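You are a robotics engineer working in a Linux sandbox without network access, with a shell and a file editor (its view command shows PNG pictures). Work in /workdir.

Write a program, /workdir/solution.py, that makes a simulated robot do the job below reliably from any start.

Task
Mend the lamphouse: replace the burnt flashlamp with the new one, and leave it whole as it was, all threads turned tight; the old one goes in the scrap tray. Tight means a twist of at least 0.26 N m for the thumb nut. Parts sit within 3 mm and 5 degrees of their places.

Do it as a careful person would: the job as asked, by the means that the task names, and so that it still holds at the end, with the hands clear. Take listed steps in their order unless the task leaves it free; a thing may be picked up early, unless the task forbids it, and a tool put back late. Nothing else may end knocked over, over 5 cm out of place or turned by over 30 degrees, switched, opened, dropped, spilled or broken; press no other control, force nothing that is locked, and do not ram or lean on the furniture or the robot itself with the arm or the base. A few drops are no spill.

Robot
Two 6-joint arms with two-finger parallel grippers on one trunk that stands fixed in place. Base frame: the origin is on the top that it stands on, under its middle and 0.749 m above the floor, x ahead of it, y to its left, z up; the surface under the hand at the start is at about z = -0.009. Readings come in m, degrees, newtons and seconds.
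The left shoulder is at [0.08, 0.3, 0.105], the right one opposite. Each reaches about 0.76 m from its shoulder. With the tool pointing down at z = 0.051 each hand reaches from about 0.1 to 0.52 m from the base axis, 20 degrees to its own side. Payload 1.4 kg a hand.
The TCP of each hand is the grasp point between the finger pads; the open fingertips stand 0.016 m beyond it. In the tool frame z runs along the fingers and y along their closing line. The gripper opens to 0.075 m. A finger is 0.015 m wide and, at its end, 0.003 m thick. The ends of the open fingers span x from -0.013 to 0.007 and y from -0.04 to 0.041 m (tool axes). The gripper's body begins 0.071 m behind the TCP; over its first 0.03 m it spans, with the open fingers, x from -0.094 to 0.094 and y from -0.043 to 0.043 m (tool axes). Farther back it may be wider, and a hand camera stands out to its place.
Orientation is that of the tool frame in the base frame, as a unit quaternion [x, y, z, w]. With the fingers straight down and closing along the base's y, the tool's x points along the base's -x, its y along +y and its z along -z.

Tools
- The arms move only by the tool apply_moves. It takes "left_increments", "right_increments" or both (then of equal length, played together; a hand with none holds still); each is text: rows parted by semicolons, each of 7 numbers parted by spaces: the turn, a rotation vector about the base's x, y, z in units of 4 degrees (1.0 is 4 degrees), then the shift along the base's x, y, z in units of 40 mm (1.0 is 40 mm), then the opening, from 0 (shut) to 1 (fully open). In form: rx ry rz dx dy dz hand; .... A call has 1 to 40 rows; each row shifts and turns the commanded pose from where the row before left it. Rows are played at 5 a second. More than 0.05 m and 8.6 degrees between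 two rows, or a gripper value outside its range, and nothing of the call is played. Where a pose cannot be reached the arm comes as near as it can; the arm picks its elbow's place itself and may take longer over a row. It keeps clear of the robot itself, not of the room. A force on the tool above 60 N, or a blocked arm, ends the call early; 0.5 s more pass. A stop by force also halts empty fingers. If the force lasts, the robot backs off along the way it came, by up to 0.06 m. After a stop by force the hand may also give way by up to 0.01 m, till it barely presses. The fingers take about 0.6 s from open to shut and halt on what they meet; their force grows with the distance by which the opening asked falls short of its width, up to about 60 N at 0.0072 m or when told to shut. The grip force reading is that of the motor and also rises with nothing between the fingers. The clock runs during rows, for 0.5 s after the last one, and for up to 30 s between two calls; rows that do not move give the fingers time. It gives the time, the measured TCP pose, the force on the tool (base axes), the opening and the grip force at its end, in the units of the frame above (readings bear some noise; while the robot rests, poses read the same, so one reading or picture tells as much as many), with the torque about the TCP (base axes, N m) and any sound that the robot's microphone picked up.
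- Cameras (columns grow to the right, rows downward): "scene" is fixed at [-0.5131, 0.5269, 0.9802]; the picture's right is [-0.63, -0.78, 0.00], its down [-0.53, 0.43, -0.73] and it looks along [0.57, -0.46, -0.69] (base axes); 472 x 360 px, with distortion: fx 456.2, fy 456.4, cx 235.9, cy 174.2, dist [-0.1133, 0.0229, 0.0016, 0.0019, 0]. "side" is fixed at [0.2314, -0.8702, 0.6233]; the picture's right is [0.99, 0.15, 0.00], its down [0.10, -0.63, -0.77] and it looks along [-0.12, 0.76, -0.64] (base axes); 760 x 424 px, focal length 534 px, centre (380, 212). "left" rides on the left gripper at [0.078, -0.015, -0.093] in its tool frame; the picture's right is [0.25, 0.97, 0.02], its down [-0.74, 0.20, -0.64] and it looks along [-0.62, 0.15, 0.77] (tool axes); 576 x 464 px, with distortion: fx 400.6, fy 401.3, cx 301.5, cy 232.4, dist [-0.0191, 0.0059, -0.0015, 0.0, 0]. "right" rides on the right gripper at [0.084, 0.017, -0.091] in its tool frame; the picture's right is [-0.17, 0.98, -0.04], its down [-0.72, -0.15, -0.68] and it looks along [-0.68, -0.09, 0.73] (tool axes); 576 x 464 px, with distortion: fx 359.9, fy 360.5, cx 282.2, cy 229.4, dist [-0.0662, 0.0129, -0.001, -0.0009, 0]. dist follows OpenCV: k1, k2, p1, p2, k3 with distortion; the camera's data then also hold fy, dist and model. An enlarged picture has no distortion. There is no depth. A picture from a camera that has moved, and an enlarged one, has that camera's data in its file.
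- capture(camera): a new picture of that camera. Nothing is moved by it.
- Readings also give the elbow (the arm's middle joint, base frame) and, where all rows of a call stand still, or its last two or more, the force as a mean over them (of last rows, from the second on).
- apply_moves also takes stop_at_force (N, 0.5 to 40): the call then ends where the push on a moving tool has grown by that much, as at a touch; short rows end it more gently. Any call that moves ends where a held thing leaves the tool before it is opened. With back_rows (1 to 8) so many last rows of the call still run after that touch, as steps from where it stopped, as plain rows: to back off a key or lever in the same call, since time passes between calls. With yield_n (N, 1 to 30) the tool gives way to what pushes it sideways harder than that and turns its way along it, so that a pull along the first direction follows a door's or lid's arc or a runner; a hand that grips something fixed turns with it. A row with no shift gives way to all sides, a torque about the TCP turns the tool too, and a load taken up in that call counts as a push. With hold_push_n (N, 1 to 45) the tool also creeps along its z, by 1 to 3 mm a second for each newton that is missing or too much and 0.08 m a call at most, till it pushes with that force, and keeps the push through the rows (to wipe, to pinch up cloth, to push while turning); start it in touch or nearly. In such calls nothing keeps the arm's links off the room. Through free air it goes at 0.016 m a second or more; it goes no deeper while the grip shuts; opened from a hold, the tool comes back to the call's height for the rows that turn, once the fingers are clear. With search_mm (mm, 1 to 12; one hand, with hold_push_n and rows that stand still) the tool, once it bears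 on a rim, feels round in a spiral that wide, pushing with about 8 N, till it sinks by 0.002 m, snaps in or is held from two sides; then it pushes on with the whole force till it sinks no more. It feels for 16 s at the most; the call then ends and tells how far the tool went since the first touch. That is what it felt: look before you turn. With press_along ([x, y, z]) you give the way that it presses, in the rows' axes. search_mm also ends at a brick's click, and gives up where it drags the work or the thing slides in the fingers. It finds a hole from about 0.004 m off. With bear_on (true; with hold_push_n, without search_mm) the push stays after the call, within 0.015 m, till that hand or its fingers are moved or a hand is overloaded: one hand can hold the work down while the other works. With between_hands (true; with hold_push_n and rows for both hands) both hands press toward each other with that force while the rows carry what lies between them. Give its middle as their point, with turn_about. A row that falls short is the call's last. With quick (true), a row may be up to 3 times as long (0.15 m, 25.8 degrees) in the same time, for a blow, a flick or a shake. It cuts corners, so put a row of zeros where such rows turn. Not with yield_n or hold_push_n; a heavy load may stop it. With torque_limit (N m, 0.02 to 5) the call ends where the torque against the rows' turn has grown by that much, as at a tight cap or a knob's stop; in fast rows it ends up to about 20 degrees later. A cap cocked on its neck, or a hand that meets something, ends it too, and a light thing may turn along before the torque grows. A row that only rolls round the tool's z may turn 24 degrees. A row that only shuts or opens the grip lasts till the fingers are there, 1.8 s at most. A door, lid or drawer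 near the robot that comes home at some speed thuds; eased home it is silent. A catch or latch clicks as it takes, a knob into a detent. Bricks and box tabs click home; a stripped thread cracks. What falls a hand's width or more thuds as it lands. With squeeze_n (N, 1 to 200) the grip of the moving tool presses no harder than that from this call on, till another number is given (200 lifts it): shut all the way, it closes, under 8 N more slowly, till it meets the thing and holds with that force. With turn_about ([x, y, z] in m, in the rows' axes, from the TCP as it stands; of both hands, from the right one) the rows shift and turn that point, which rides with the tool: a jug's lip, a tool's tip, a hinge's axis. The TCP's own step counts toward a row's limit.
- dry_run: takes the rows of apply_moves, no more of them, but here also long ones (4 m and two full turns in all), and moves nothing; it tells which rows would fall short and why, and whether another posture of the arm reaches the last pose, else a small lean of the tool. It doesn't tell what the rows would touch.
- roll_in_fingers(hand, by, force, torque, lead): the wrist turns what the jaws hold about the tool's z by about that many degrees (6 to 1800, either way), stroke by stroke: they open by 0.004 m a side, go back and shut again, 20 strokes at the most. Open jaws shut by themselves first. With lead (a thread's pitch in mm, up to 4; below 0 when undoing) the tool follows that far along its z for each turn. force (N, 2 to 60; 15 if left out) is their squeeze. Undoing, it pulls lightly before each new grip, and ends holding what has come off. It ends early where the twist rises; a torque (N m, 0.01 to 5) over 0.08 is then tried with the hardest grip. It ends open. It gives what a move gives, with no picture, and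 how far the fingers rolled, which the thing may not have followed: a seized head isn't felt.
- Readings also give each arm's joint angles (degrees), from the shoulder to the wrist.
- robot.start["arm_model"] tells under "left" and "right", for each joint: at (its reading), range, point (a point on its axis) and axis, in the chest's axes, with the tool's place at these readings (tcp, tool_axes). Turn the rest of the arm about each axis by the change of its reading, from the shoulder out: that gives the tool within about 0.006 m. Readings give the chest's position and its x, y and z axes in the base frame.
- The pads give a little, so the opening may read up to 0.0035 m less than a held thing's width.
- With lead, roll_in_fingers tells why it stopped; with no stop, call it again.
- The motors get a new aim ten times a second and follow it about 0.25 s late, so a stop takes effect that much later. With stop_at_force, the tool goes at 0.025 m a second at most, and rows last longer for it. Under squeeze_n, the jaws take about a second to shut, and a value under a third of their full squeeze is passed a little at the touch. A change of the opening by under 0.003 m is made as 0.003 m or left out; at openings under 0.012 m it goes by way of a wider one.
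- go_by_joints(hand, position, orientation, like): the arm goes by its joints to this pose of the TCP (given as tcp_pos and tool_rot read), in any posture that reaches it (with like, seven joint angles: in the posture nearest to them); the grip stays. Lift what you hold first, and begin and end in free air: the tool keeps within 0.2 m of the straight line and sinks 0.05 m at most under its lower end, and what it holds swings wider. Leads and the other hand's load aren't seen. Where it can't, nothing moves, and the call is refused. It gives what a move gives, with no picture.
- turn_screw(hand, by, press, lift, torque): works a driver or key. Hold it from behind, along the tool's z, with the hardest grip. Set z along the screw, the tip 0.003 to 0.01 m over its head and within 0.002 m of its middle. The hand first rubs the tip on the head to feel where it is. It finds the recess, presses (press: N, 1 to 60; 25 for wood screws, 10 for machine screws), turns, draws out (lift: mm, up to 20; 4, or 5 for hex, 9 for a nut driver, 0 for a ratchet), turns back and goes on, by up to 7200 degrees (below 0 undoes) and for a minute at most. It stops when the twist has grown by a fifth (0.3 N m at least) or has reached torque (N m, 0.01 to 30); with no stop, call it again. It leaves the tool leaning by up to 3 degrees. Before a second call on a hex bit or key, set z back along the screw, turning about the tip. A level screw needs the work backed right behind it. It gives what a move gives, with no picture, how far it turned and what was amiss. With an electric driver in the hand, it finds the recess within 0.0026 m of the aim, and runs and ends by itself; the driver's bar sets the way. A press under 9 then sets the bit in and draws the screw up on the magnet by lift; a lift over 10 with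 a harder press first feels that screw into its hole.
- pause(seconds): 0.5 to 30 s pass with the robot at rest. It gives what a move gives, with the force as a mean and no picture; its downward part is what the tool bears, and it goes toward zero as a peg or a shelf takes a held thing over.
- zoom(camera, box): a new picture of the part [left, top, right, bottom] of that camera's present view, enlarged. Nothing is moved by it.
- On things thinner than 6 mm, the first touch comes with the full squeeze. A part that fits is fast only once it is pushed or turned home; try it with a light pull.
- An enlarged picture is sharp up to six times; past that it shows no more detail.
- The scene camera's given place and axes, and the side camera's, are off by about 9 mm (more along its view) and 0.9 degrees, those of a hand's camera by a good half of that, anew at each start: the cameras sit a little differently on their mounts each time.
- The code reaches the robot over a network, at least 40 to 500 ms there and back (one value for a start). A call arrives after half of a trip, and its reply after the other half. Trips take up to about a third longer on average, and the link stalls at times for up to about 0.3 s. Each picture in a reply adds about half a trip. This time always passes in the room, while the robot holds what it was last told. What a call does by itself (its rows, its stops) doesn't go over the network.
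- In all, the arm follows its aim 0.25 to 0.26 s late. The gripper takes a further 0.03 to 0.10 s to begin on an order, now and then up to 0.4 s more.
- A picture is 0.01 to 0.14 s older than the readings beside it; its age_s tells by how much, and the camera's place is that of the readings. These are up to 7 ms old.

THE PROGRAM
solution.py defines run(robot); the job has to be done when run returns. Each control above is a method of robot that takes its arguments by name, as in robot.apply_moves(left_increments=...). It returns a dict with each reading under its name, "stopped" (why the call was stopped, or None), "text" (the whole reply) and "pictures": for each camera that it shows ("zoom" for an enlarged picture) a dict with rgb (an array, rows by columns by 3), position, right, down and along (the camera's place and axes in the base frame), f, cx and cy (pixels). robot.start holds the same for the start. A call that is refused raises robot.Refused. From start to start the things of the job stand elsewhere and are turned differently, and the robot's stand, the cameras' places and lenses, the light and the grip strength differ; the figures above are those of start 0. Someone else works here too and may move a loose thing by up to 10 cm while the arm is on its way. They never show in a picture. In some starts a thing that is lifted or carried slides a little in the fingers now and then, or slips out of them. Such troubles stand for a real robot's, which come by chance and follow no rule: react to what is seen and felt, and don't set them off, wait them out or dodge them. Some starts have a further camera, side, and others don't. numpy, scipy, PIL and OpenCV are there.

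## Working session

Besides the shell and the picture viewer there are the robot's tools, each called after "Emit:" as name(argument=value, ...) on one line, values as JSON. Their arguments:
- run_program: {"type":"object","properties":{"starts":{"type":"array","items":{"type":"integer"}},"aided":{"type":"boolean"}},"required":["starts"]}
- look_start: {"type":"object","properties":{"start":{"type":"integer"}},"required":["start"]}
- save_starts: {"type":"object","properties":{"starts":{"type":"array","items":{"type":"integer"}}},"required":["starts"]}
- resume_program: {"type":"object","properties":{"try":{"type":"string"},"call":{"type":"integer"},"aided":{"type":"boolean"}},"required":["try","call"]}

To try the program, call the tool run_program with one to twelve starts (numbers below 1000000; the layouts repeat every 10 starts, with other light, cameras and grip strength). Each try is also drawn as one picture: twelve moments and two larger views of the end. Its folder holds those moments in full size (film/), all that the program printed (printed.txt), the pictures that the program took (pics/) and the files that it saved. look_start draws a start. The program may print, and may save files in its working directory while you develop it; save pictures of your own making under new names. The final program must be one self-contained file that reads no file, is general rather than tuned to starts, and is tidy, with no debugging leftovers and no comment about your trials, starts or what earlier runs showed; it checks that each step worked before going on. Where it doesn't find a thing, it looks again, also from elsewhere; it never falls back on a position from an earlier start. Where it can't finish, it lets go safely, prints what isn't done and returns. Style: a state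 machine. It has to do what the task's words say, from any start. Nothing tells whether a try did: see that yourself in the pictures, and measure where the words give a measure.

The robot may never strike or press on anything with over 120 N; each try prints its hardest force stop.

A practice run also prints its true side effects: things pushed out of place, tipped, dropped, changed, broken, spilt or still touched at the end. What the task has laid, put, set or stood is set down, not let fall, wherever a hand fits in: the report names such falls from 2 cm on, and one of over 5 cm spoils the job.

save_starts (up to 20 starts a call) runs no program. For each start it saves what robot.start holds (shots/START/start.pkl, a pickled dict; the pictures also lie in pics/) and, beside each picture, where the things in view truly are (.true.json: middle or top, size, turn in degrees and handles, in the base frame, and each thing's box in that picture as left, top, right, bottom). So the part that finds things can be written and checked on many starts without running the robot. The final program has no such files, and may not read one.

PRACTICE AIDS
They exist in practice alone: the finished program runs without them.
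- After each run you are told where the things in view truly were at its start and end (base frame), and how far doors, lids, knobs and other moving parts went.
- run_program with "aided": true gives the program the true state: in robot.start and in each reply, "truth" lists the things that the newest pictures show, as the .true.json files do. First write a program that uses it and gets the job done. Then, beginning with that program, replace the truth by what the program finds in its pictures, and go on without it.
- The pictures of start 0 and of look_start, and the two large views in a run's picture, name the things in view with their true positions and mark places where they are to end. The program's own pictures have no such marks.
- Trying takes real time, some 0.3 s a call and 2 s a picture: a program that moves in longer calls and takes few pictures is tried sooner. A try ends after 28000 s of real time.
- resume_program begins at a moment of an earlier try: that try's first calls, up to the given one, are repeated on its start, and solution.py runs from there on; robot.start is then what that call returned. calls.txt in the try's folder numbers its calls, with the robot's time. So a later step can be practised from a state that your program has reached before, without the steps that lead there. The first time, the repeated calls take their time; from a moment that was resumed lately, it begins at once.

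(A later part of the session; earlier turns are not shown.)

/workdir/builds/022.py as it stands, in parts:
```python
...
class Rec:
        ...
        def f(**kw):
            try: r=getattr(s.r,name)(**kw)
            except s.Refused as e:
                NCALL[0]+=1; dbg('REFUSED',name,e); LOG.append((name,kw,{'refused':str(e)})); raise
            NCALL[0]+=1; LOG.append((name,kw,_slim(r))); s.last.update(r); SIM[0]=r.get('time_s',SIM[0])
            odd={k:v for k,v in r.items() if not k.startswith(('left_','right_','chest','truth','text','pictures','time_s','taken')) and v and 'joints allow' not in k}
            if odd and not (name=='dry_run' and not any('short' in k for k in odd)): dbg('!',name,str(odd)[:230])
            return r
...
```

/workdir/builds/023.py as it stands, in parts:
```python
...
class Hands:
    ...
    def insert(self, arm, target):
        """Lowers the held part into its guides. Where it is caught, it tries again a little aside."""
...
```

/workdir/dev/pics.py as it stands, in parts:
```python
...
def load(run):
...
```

View /workdir/runs/023_start80/film.png

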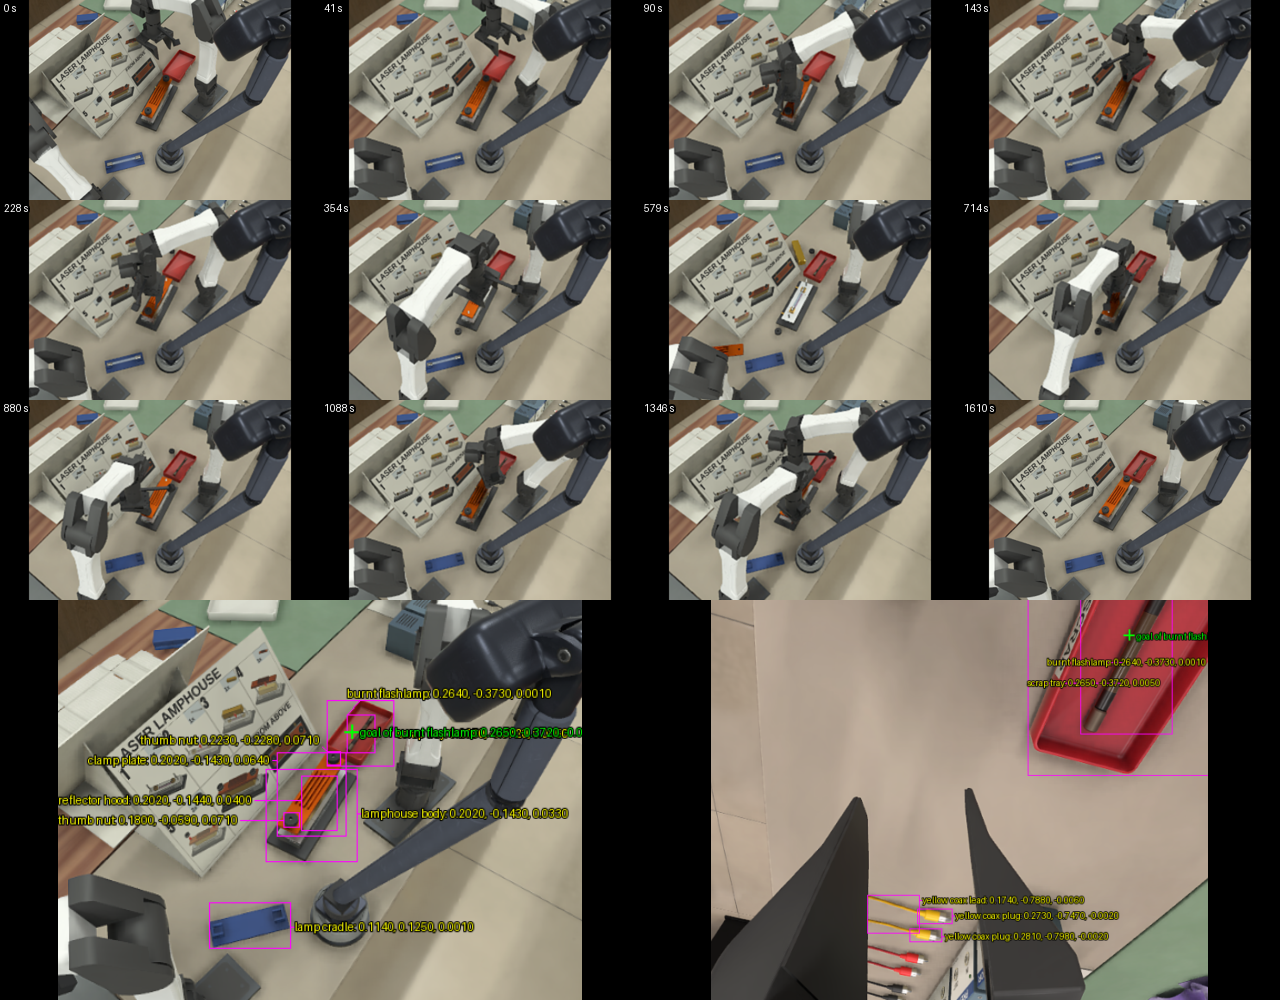

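View /workdir/runs/023_start82/film.png

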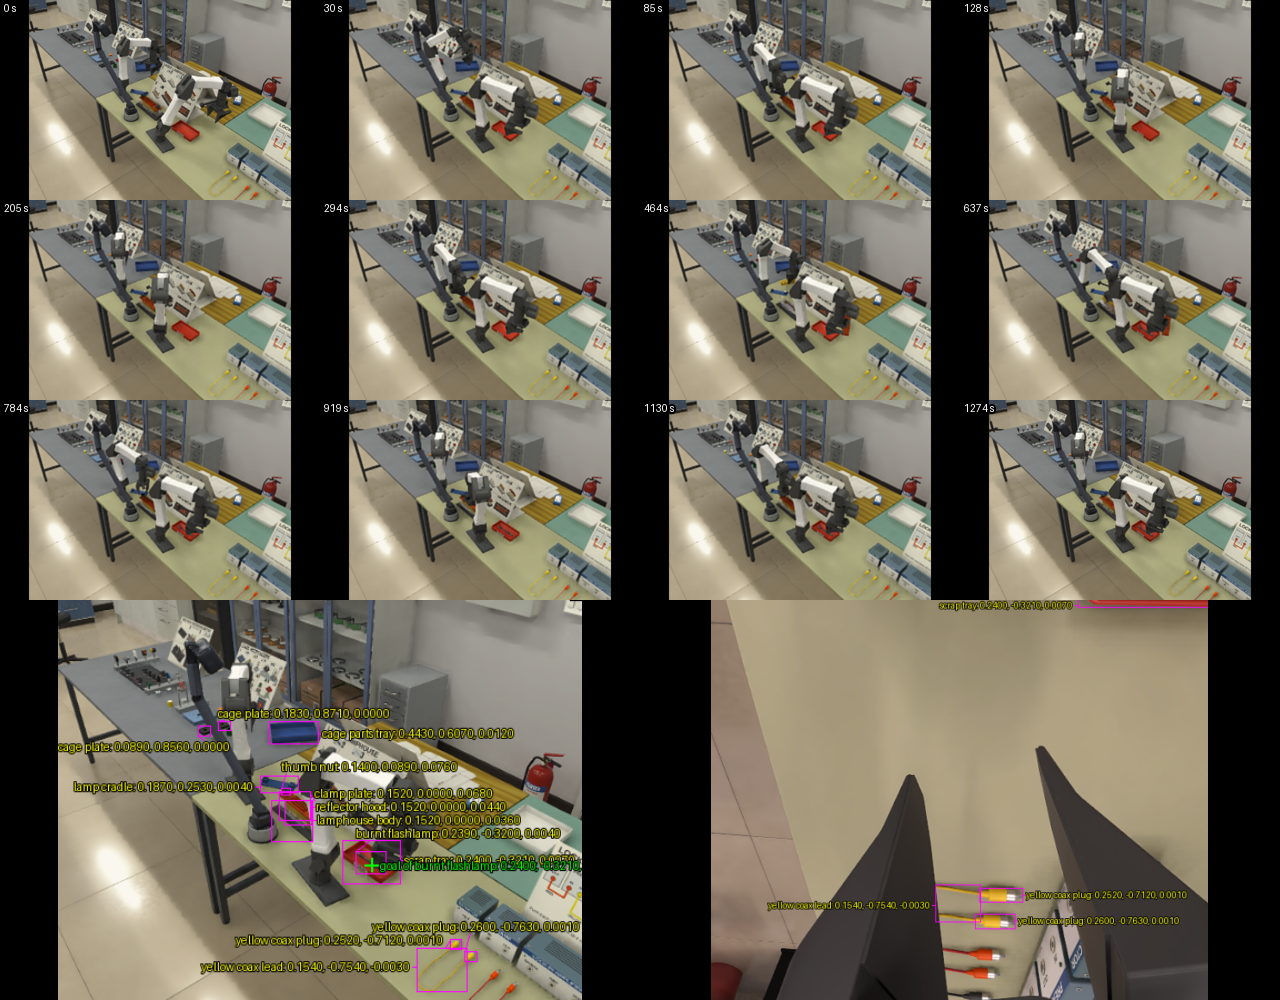

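```bash
cd /workdir && cp solution.py builds/final_v1.py && mkdir -p src_v1 && cp src/*.py src_v1/; ls runs/023_start80 | head; ls runs/023_start80/pics | wc -l; grep -n "left the tool" runs/023_start80/calls.txt | cut -c1-300; head -5 runs/023_start80/calls.txt | cut -c1-300; df -h /workdir | tail -1
```

```text
calls.txt
film
film.png
pics
printed.txt
solution.py
534
1 0.8 s go_by_joints
2 1.0 s capture
3 2.0 s go_by_joints
4 2.1 s capture
5 2.4 s capture
/dev/vda        252G   12G   70G  15% /
```

```bash
cd /workdir && cat dev/mont.py; ls runs/023_start82/pics | grep png | wc -l; ls runs/023_start82/pics | grep png | sed -n '85,135p' | tr '\n' ' '; echo; ls runs/023_start80/pics | grep png | sed -n '30,80p' | tr '\n' ' '; grep -n "capture\|zoom" runs/023_start80/calls.txt | sed -n '35,70p' | tr '\n' ';'
```

```text
import sys
from PIL import Image, ImageDraw
out=sys.argv[1]; n=int(sys.argv[2]); fs=sys.argv[3:]
ims=[Image.open(f).convert('RGB') for f in fs]
w=max(i.width for i in ims);h=max(i.height for i in ims)
im=Image.new('RGB',(w*n,h*((len(ims)+n-1)//n)))
for k,i in enumerate(ims):
    ImageDraw.Draw(i).text((3,3),'/'.join(fs[k].split('/')[-3:]),fill=(255,255,0))
    im.paste(i,((k%n)*w,(k//n)*h))
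im.save(out)
210
310_left.png 322_left.png 330_right.png 332_right.png 335_right.png 346_right.png 352_right.png 362_right.png 370_left.png 372_left.png 375_left.png 384_left.png 390_left.png 400_left.png 408_right.png 410_right.png 413_right.png 419_right.png 423_right.png 425_right.png 434_right.png 441_left.png 443_left.png 446_left.png 455_left.png 459_left.png 461_left.png 463_left.png 464_zoom.png 478_left.png 481_left.png 482_zoom.png 496_left.png 499_left.png 500_zoom.png 511_left.png 516_left.png 520_left.png 522_left.png 524_left.png 530_left.png 534_left.png 537_left.png 539_left.png 540_zoom.png 555_left.png 559_left.png 566_right.png 569_right.png 572_right.png 578_right.png 
083_right.png 085_right.png 088_right.png 092_right.png 097_right.png 1000_left.png 1008_left.png 100_right.png 1010_left.png 1014_left.png 1021_right.png 1029_left.png 102_right.png 1031_left.png 1034_left.png 1043_right.png 1046_right.png 1048_right.png 1060_right.png 1066_right.png 106_right.png 1070_right.png 1072_right.png 1074_right.png 1077_right.png 1081_right.png 1083_right.png 1085_right.png 1087_right.png 1089_right.png 1091_right.png 1095_right.png 109_right.png 1102_left.png 1111_right.png 1113_right.png 1115_right.png 111_right.png 1122_left.png 1124_left.png 1127_left.png 1137_left.png 1139_left.png 1141_left.png 1143_left.png 1145_left.png 1150_left.png 1153_left.png 1157_left.png 1159_left.png 1161_left.png 93:93 115.5 s capture;97:97 120.3 s capture;101:101 123.8 s capture;103:103 125.4 s capture;105:105 127.1 s capture;114:114 140.9 s capture;120:120 151.5 s capture;126:126 162.1 s capture;132:132 172.4 s capture;138:138 182.7 s capture;146:146 195.6 s capture;163:163 220.7 s capture;164:164 221.0 s capture;168:168 229.3 s capture;170:170 230.9 s capture;172:172 232.7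 s capture;181:181 246.4 s capture;186:186 255.2 s capture;191:191 264.0 s capture;197:197 273.9 s capture;204:204 285.5 s capture;213:213 299.3 s capture;223:223 315.0 s capture;233:233 326.5 s capture;240:240 345.1 s capture;241:241 345.8 s capture;245:245 352.7 s capture;246:246 353.0 s capture;250:250 356.9 s capture;251:251 357.8 s capture;255:255 361.6 s capture;257:257 363.2 s capture;260:260 366.5 s capture;273:273 381.2 s capture;278:278 392.6 s capture;288:288 403.9 s capture;
```

```bash
cd /workdir && rm -f view/m.png; P=runs/023_start82/pics; Q=runs/023_start80/pics; ls $Q | grep png | sort -n | sed -n '44,54p' | tr '\n' ' '; python3 dev/mont.py view/m.png 3 $P/478_left.png $P/516_left.png $P/537_left.png $(ls $Q | grep png | sort -n | sed -n '49,50p;52p' | sed "s#^#$Q/#")
```

```text
135_right.png 143_right.png 150_right.png 157_right.png 164_right.png 173_right.png 192_right.png 193_right.png 198_right.png 200_right.png 202_right.png 
```

View /workdir/view/m.png

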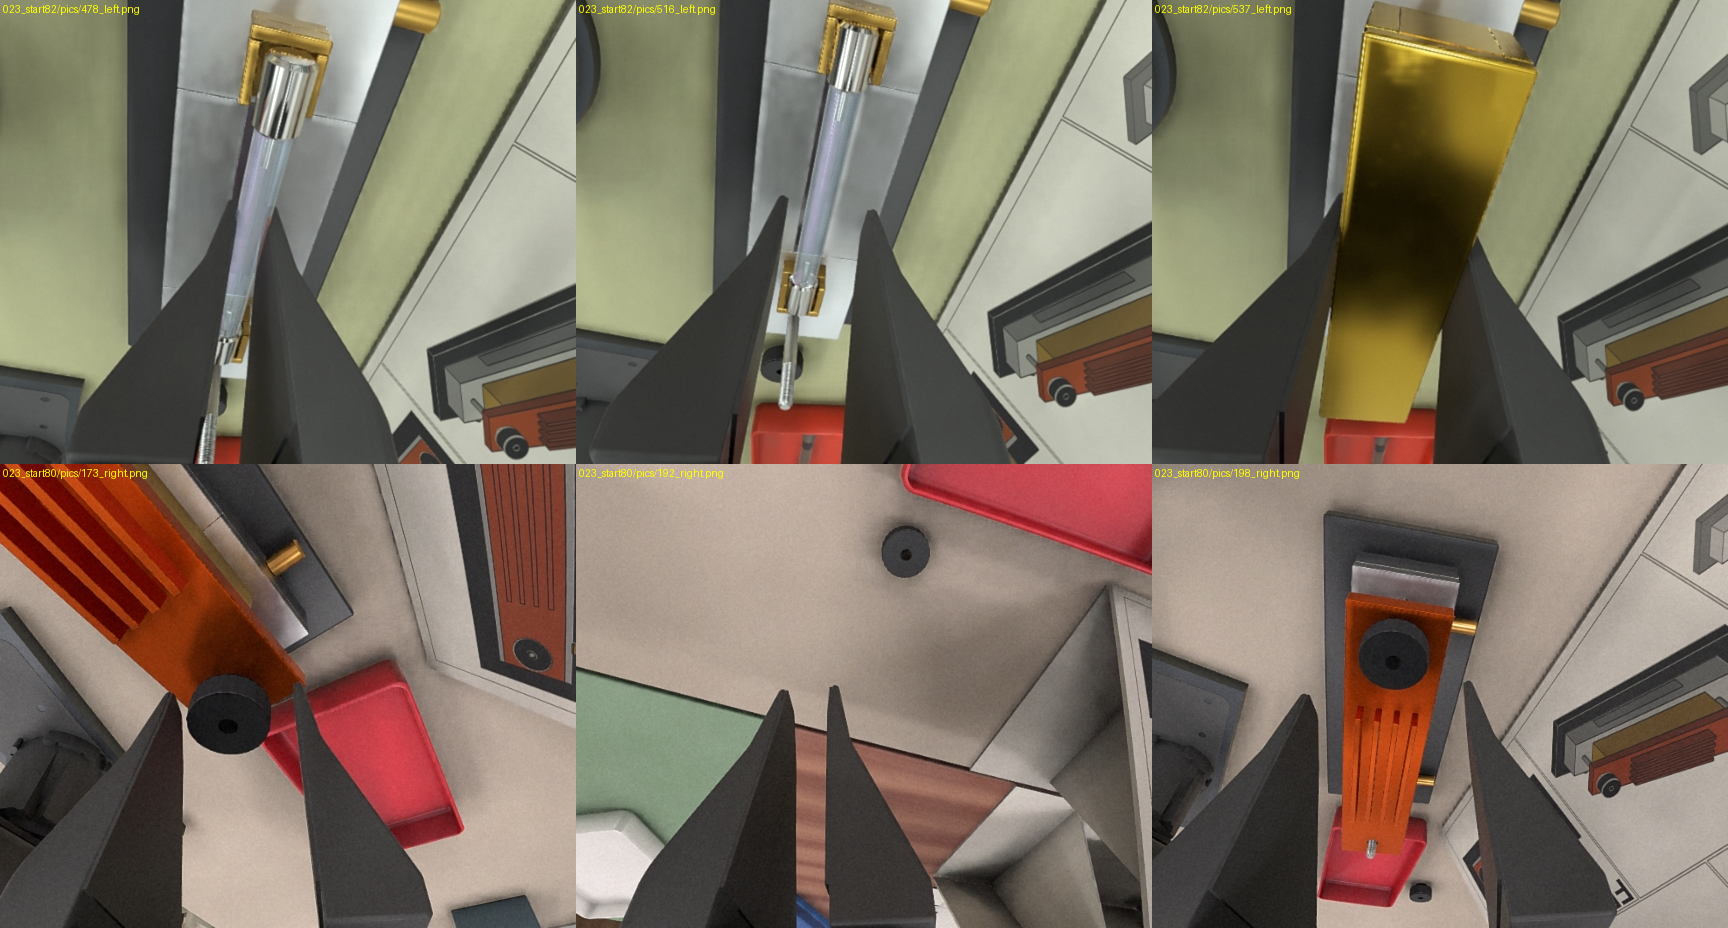

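```bash
cd /workdir && cat dev/slip.py; echo ----; cat dev/off.py; echo ----; cat dev/replay.py; echo ----; cat dev/ed.py; echo ---; cat dev/g.sh; echo ---; cat dev/tt.py; echo ---; cat dev/pics.py; echo; grep -l "left the tool" runs/*/dbg.txt runs/*/printed.txt
```

```text
_sv=Job.survey
def _sv2(self): _sv(self); self.room.slippery=True
Job.survey=_sv2
----
import sys,glob,pickle,time,json
sys.path.insert(0,'/workdir/dev')
for f in sorted(glob.glob('/workdir/src/[1-9]*.py')): exec(compile(open(f).read(),f,'exec'))
from viz import *
np.set_printoptions(precision=2,suppress=True,linewidth=200)
def tru(s,name):
    for f in glob.glob(f'/workdir/shots/{s}/pics/*.true.json'):
        ts=[t for t in json.load(open(f))['things'] if t['name']==name and t['centre'][0]<.45]
        if ts: return ts[0]
def tpose(t): return flat((*t['centre'][:2],t['foot_top_z'][0]),t['yaw']*DEG)
----
# python3 dev/replay.py run ncols call... : replays the run's own build offline, draws the last fit of each call
import os; os.environ['DBG']='/tmp/dbg.txt'
from pics import *
from viz import *
class Done(BaseException): pass
class Replay:
    class Refused(Exception): pass
    def __init__(s,L,files,n0,n,last): s.L,s.files,s.n0,s.n,s.end=L,files,n0,n,last; s.start=L[n-n0][2]
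    def __getattr__(s,name):
        if name.startswith('__'): raise AttributeError(name)
        def f(**kw):
            s.n+=1
            if s.n>s.end or s.n-s.n0>=len(s.L): raise Done
            nm,k,r=s.L[s.n-s.n0]; assert nm==name,(s.n,nm,name)
            if 'refused' in r: raise s.Refused(r['refused'])
            r=dict(r)
            if r.get('pictures'): r['pictures']={c:dict(d,rgb=cv2.imread(s.files[s.n])[:,:,::-1]) for c,d in r['pictures'].items()}
            return r
        return f
def replay(run,first,last,overlay=None,new=False):
    run,L,files,n0=load(run); G={'__name__':'solution'}
    src=''.join(open(f).read() for f in sorted(glob.glob('/workdir/src/*.py'))+['/workdir/dev/hooks.py']) if new else open('/workdir/builds/%s.py'%os.path.basename(run)[:3]).read()
    exec(compile(src,'build','exec'),G)
    st=max(n for n in (int(re.search(r'state(\d+)',f).group(1)) for f in glob.glob(run+'/state*.pkl')) if n<first)
    rb=G['Rec'](Replay(L,files,n0,st,last)); G['NCALL'][0]=st; job=G['load_state'](rb,open(f'{run}/state{st}.pkl','rb').read())
    if overlay: G['OVERLAY'][0]=lambda p,m,tag: overlay(G['NCALL'][0],p,m,tag)
    try: job.run()
    except Done: pass
    return G,job
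if __name__=='__main__':
    want=list(map(int,sys.argv[3:])); got={}
    def ov(n,p,m,tag):
        if n in want and m.x is not None:
            key=list(m.tally)[0].name; d=got.setdefault((n,id(p)),{})
            if key not in d or m.merit()>d[key][3]+3: d[key]=(p,m.lines,tag,m.merit())
    if os.path.exists('/workdir/view/m.png'): os.remove('/workdir/view/m.png')
    allw=want
    for w in allw:
        want=[w]
        try: replay(sys.argv[1],w,w,ov,bool(os.environ.get('NEW')))
        except AssertionError as e: print('diverged',e)
    k=float(os.environ.get('K',1))
    sheet([draw(list(d.values())[0][0],[l for v in d.values() for l in v[1]],k*576/list(d.values())[0][0].size[0],label=f'{n} '+' '.join(v[2] for v in d.values())) for (n,_),d in got.items()],int(sys.argv[2]),'/workdir/view/m.png')
----
def sub(f,*pairs):
    import glob
    f=glob.glob('/workdir/src/'+f+'*')[0] if '/' not in f else f
    s=open(f).read()
    for a,b in zip(pairs[::2],pairs[1::2]):
        if isinstance(a,tuple):
            assert s.count(a[0])==1,(f,a[0],s.count(a[0])); i=s.index(a[0]); j=s.index(a[1],i+1) if a[1] else len(s); s=s[:i]+b+s[j:]
        else:
            assert s.count(a)==1,(f,a,s.count(a)); s=s.replace(a,b)
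    open(f,'w').write(s)
---
#!/bin/bash
# g.sh run from to [regex]
awk -v a=$2 -v b=$3 '{n=substr($1,2)+0} n>=a&&n<=b' /workdir/runs/$1/dbg.txt | grep -E "${4:-.}" | grep -v -E "ERR|\] +(rest|go|acquaint|take_vantage) " | sed -E 's/turn [-0-9.e]+ ->  None//; s/ +/ /g; s/~fit (left|right)/~/; s/ [0-9]+s\]/]/' | cut -c1-${W:-130}
---
# python3 dev/tt.py run name from to : truth of a thing whenever it changes
import sys,pickle,re,numpy as np
run='/workdir/runs/'+sys.argv[1]; L=pickle.load(open(run+'/log.pkl','rb')); n0=int(re.match(r'\[(\d+)',open(run+'/dbg.txt').read()).group(1)); n0=0 if n0<=5 else n0; seen=[]; st={}
for n,(nm,kw,r) in enumerate(L,n0):
    st.update(r)
    if int(sys.argv[3])<=n<=int(sys.argv[4]):
        ts=[(tuple(int(round(x*1000)) for x in t['centre']),t['yaw'],t['tilt']) for t in r.get('truth',[]) if sys.argv[2] in t['name'] and 'centre' in t]
        new=[t for t in ts if t not in seen[-3:]]
        if new: print(n,*new,'gaps %.1f %.1f'%(st['left_finger_gap']*1000,st['right_finger_gap']*1000)); seen+=new
---
# python3 dev/pics.py run ncols call... : montage of the program's pictures by my call number
import sys,glob,pickle,json,re,numpy as np,cv2
sys.path.insert(0,'/workdir/dev')
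def load(run):
    run=glob.glob(f'/workdir/runs/{run}')[0]; L=pickle.load(open(run+'/log.pkl','rb'))
    fs=sorted(glob.glob(run+'/pics/*.png'),key=lambda f:int(re.search(r'/(\d+)_[a-z]+\.png',f).group(1)))
    js=[json.load(open(f[:-3]+'json')) for f in fs]; k=0; first=int(re.match(r'\[(\d+)',open(run+'/dbg.txt').read()).group(1)); n0=0 if first<=5 else first; files={}
    for n,(name,kw,r) in enumerate(L):
        for c,d in (r.get('pictures') or {}).items():
            if not n: continue
            j=next((j for j in range(k,len(fs)) if fs[j].endswith(c+'.png') and np.allclose(js[j]['position'],d['position']) and js[j]['cx']==d['cx'] and js[j].get('age_s')==d.get('age_s')),None)
            if j is not None: files[n+n0]=fs[j]; k=j+1
    return run,L,files,n0
if __name__=='__main__':
    from viz import sheet
    run,L,files,n0=load(sys.argv[1]); ims=[]
    for n in map(int,sys.argv[3:]):
        n=min(files,key=lambda m:abs(m-n)); im=cv2.imread(files[n])[:,:,::-1].copy(); im=cv2.resize(im,(576,464)) if im.shape[1]>600 else im; cv2.putText(im,str(n),(3,14),0,.5,(255,255,0)); ims.append(im)
    sheet(ims,int(sys.argv[2]),'/workdir/view/m.png')

runs/007_start5/dbg.txt
runs/009_start5/dbg.txt
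runs/011_start5/dbg.txt
runs/022_start61/dbg.txt
runs/022_start61/printed.txt
runs/023_start80/printed.txt
```

```bash
cd /workdir && dev/g.sh 022_start61 462 484 | cut -c1-200; python3 - <<'E'
import pickle,numpy as np
L=pickle.load(open('/workdir/runs/022_start61/log.pkl','rb'))
for n in range(474,483):
    nm,kw,r=L[n]
    print(n,nm,r.get('time_s'),[(s,r.get(s+'_tcp_pos'),r.get(s+'_finger_gap')) for s in ('left','right') if s+'_tcp_pos' in r],[(t['centre'],t['yaw'],t['tilt']) for t in r.get('truth',[]) if 'hood' in t['name']])
E
cat dev/exp.py; cat dev/viz.py
```

```text
[462] ~ 0.84 z=1.6 d=0.3mm/0.0 | house=0.85/112 hlamp=0.84/42
[462] ===== 9 fit the reflector hood failures 0 scale 0.927
[462] bring reflector_hood lamphouse
[462] pick L reflector_hood
[462] straddle L reflector_hood
[462] approach L reflector_hood
[466] ~ 0.79 z=1.4 d=0.9mm/0.1 | hood=0.79/39
[468] ~ 0.85 z=0.9 d=0.4mm/0.1 | hood=0.85/44
[468] settle L -> [ 1.1 0.6 -0.4 -0.1 -0. -0.6]
[470] ~ 0.90 z=0.7 d=0.3mm/0.1 | hood=0.90/47
[474] settle L -> [ 0. 0.1 0.9 0. 0.2 -0. ]
[475] clasp L reflector_hood -> gap 31.1 of 31.2
[475] adopt L reflector_hood -> hold [ -8.5 0. -24.5 0. 0.1 0. ] q [ 62.1 10.6 118.9 49.3 93.7 -47.6]
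[477] draw_up L 0.004 12 -> True push -4.6
[478] ~ 0.93 z=1.0 d=0.6mm/0.3 | hood=0.93/46
[478] place L lamphouse
[478] approach L lamphouse
[480] ! apply_moves {'stopped': 'stopped in row 9 (left hand): the held thing left the tool; the commanded pose is now the measure
[480] TROUBLE the left hand was stopped: stopped in row 9 (left hand): the held thing left the tool; the commanded pose is now the
[480] ===== 9 fit the reflector hood failures 1 scale 0.927
[480] seek L
[480] back_off L
[482] inspect L reflector_hood
474 apply_moves 658.6 [('left', [0.2249, 0.0813, 0.0159], 0.0462), ('right', [0.1549, -0.4634, 0.1651], 0.0744)] [([0.218, 0.084, 0.004], 73.0, 0)]
475 apply_moves 660.4 [('left', [0.2249, 0.0809, 0.0164], 0.0311), ('right', [0.1549, -0.4634, 0.1651], 0.0744)] [([0.218, 0.083, 0.004], 73.0, 0)]
476 apply_moves 661.7 [('left', [0.2247, 0.0818, 0.0203], 0.0311), ('right', [0.1549, -0.4634, 0.1651], 0.0744)] [([0.218, 0.084, 0.007], 73.0, 1)]
477 apply_moves 663.0 [('left', [0.225, 0.0814, 0.0276], 0.0311), ('right', [0.1549, -0.4634, 0.1651], 0.0744)] [([0.218, 0.084, 0.015], 73.0, 0)]
478 capture None [] [([0.218, 0.084, 0.015], 73.0, 0)]
479 dry_run None [] [([0.218, 0.084, 0.015], 73.0, 0)]
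480 apply_moves 667.1 [('left', [0.2198, 0.147, 0.1197], 0.0), ('right', [0.1549, -0.4634, 0.1651], 0.0744)] [([0.244, 0.123, 0.006], 67.0, 90)]
481 apply_moves 668.2 [('left', [0.2198, 0.147, 0.1197], 0.0152), ('right', [0.155, -0.4633, 0.1652], 0.0744)] [([0.244, 0.123, 0.006], 67.0, 90)]
482 apply_moves 669.8 [('left', [0.2195, 0.1481, 0.1331], 0.0152), ('right', [0.155, -0.4633, 0.1652], 0.0744)] [([0.244, 0.123, 0.006], 67.0, 90)]
def run(robot):
    robot=Rec(robot)
    try: exp(robot)
    finally: dump()
import cv2,numpy as np
def draw(pic,outs,k=2,crop=None,label=''):
    im=cv2.resize(np.clip(pic.rgb,0,255).astype(np.uint8),None,fx=k,fy=k,interpolation=cv2.INTER_CUBIC)
    for o in outs:
        if not o.count: continue
        s=o.support()
        for p,v in zip(o.pixels,s):
            c=(0,255,0) if v>0.2 else (255,0,255)
            cv2.circle(im,tuple(int(round(x*8)) for x in (p+0.5)*k-0.5),8,c,-1,cv2.LINE_AA,3)
    cv2.putText(im,label,(3,14),0,0.5,(255,255,0),1)
    return im
def sheet(ims,n,f):
    h=max(i.shape[0] for i in ims);w=max(i.shape[1] for i in ims)
    S=np.zeros((h*((len(ims)+n-1)//n),w*n,3),np.uint8)
    for k,i in enumerate(ims): S[k//n*h:k//n*h+i.shape[0],k%n*w:k%n*w+i.shape[1]]=i
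    cv2.imwrite(f,S[:,:,::-1])
def plot(x,y,c=None,label='',W=480,H=330,line=False):
    im=np.full((H,W,3),255,np.uint8); x=np.asarray(x,float); y=np.asarray(y,float)
    lo=np.array([x.min(),y.min()]); sp=np.array([np.ptp(x),np.ptp(y)])+1e-9
    P=lambda a,b:(int(40+(a-lo[0])/sp[0]*(W-50)),int(H-20-(b-lo[1])/sp[1]*(H-40)))
    for k in (0,1):
        st=10**np.floor(np.log10(sp[k]/3)); st*=1 if sp[k]/st<9 else 2 if sp[k]/st<18 else 5
        for v in np.arange(np.ceil(lo[k]/st)*st,lo[k]+sp[k],st):
            p=P(v,v)[k]; cv2.line(im,*(((p,0),(p,H)) if k==0 else ((0,p),(W,p))),(215,215,215)); cv2.putText(im,'%g'%round(v,6),(p,H-5) if k==0 else (0,p),0,.38,(0,0,0))
    cols=[(200,0,0),(0,140,0),(0,0,220),(200,130,0),(150,0,180),(0,160,170),(90,90,90)]
    for i in range(len(x)):
        col=cols[0 if c is None else int(c[i])%7]; cv2.circle(im,P(x[i],y[i]),2,col,-1)
        if line and i and (c is None or c[i]==c[i-1]): cv2.line(im,P(x[i-1],y[i-1]),P(x[i],y[i]),col)
    cv2.putText(im,label,(50,13),0,.45,(0,0,0)); return im
```

```bash
cd /workdir && rm -f view/m.png && dev/g.sh 022_start61 482 560 '~|spot|find' | head -30 && python3 - <<'E'
import sys; sys.path.insert(0,'/workdir/dev')
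from pics import *
run,L,files,n0=load('022_start61')
print([ (n,f.split('_')[-1][:1]) for n,f in files.items() if n>480][:40])
E
python3 dev/pics.py 022_start61 3 486 490 494 503 512 520
```

```text
[487] ~ 0.04 z=0.9 d=3.9mm/1.4 | hood=0.04/31
[487] ~ 0.04 z=1.3 d=2.1mm/2.8 | hood=0.04/32
[487] ~ 0.08 z=1.7 d=14.0mm/1.6 | hood=0.08/28
[491] ~ 0.05 z=0.8 d=5.9mm/2.7 | hood=0.05/33
[491] ~ 0.03 z=0.9 d=6.9mm/2.3 | hood=0.03/31
[491] ~ 0.07 z=1.4 d=12.1mm/9.9 | hood=0.07/30
[491] find reflector_hood
[496] ~ 0.69 z=1.6 d=4.8mm/1.1 | hood=0.69/29
[496] ~ 0.39 z=0.5 d=19.7mm/2.3 | hood=0.39/26
[496] ~fit scene 0.64 z=0.4 d=22.6mm/0.9 | hood=0.64/30
[496] spot reflector_hood -> (array([236.5, 120.3, -11.2]), 66)
[500] ~ 0.47 z=3.3 d=4.1mm/0.5 | hood=0.47/37
[500] ~ 0.48 z=1.6 d=4.2mm/0.5 | hood=0.48/37
[500] ~ 0.49 z=1.5 d=4.6mm/0.4 | hood=0.49/37
[504] ~ 0.39 z=1.2 d=1.2mm/0.3 | hood=0.39/34
[504] ~ 0.50 z=2.3 d=6.8mm/0.2 | hood=0.50/33
[504] ~ 0.46 z=1.1 d=7.0mm/0.2 | hood=0.46/34
[509] spot reflector_hood -> 
[518] ~ 0.29 z=1.1 d=9.5mm/1.3 | hood=0.29/26
[518] ~ 0.08 z=0.7 d=10.2mm/6.4 | hood=0.08/21
[518] ~ 0.12 z=0.8 d=37.2mm/7.7 | hood=0.12/25
[518] ~fit scene 0.21 z=0.4 d=16.5mm/2.2 | hood=0.21/15
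[518] ~fit scene 0.06 z=0.7 d=102.2mm/6.1 | hood=0.06/11
[518] spot reflector_hood -> 
[526] spot reflector_hood -> 
[531] spot reflector_hood -> 
[536] spot reflector_hood -> 
[541] spot reflector_hood -> 
[546] spot reflector_hood -> 
[548] find reflector_hood
[(487, 'l'), (491, 'l'), (495, 'l'), (496, 'z'), (500, 'l'), (504, 'l'), (508, 'l'), (509, 'z'), (516, 'l'), (517, 'r'), (518, 's'), (525, 'l'), (526, 'z'), (530, 'l'), (531, 'z'), (535, 'l'), (536, 'z'), (540, 'l'), (541, 'z'), (545, 'l'), (546, 'z'), (555, 'r'), (556, 'z'), (563, 'l'), (567, 'l'), (574, 'r'), (575, 'z'), (582, 'l'), (583, 'r'), (584, 's'), (591, 'l'), (592, 'z'), (596, 'l'), (600, 'l'), (607, 'r'), (608, 'z'), (615, 'l'), (616, 'z'), (623, 'r'), (624, 'z')]
```

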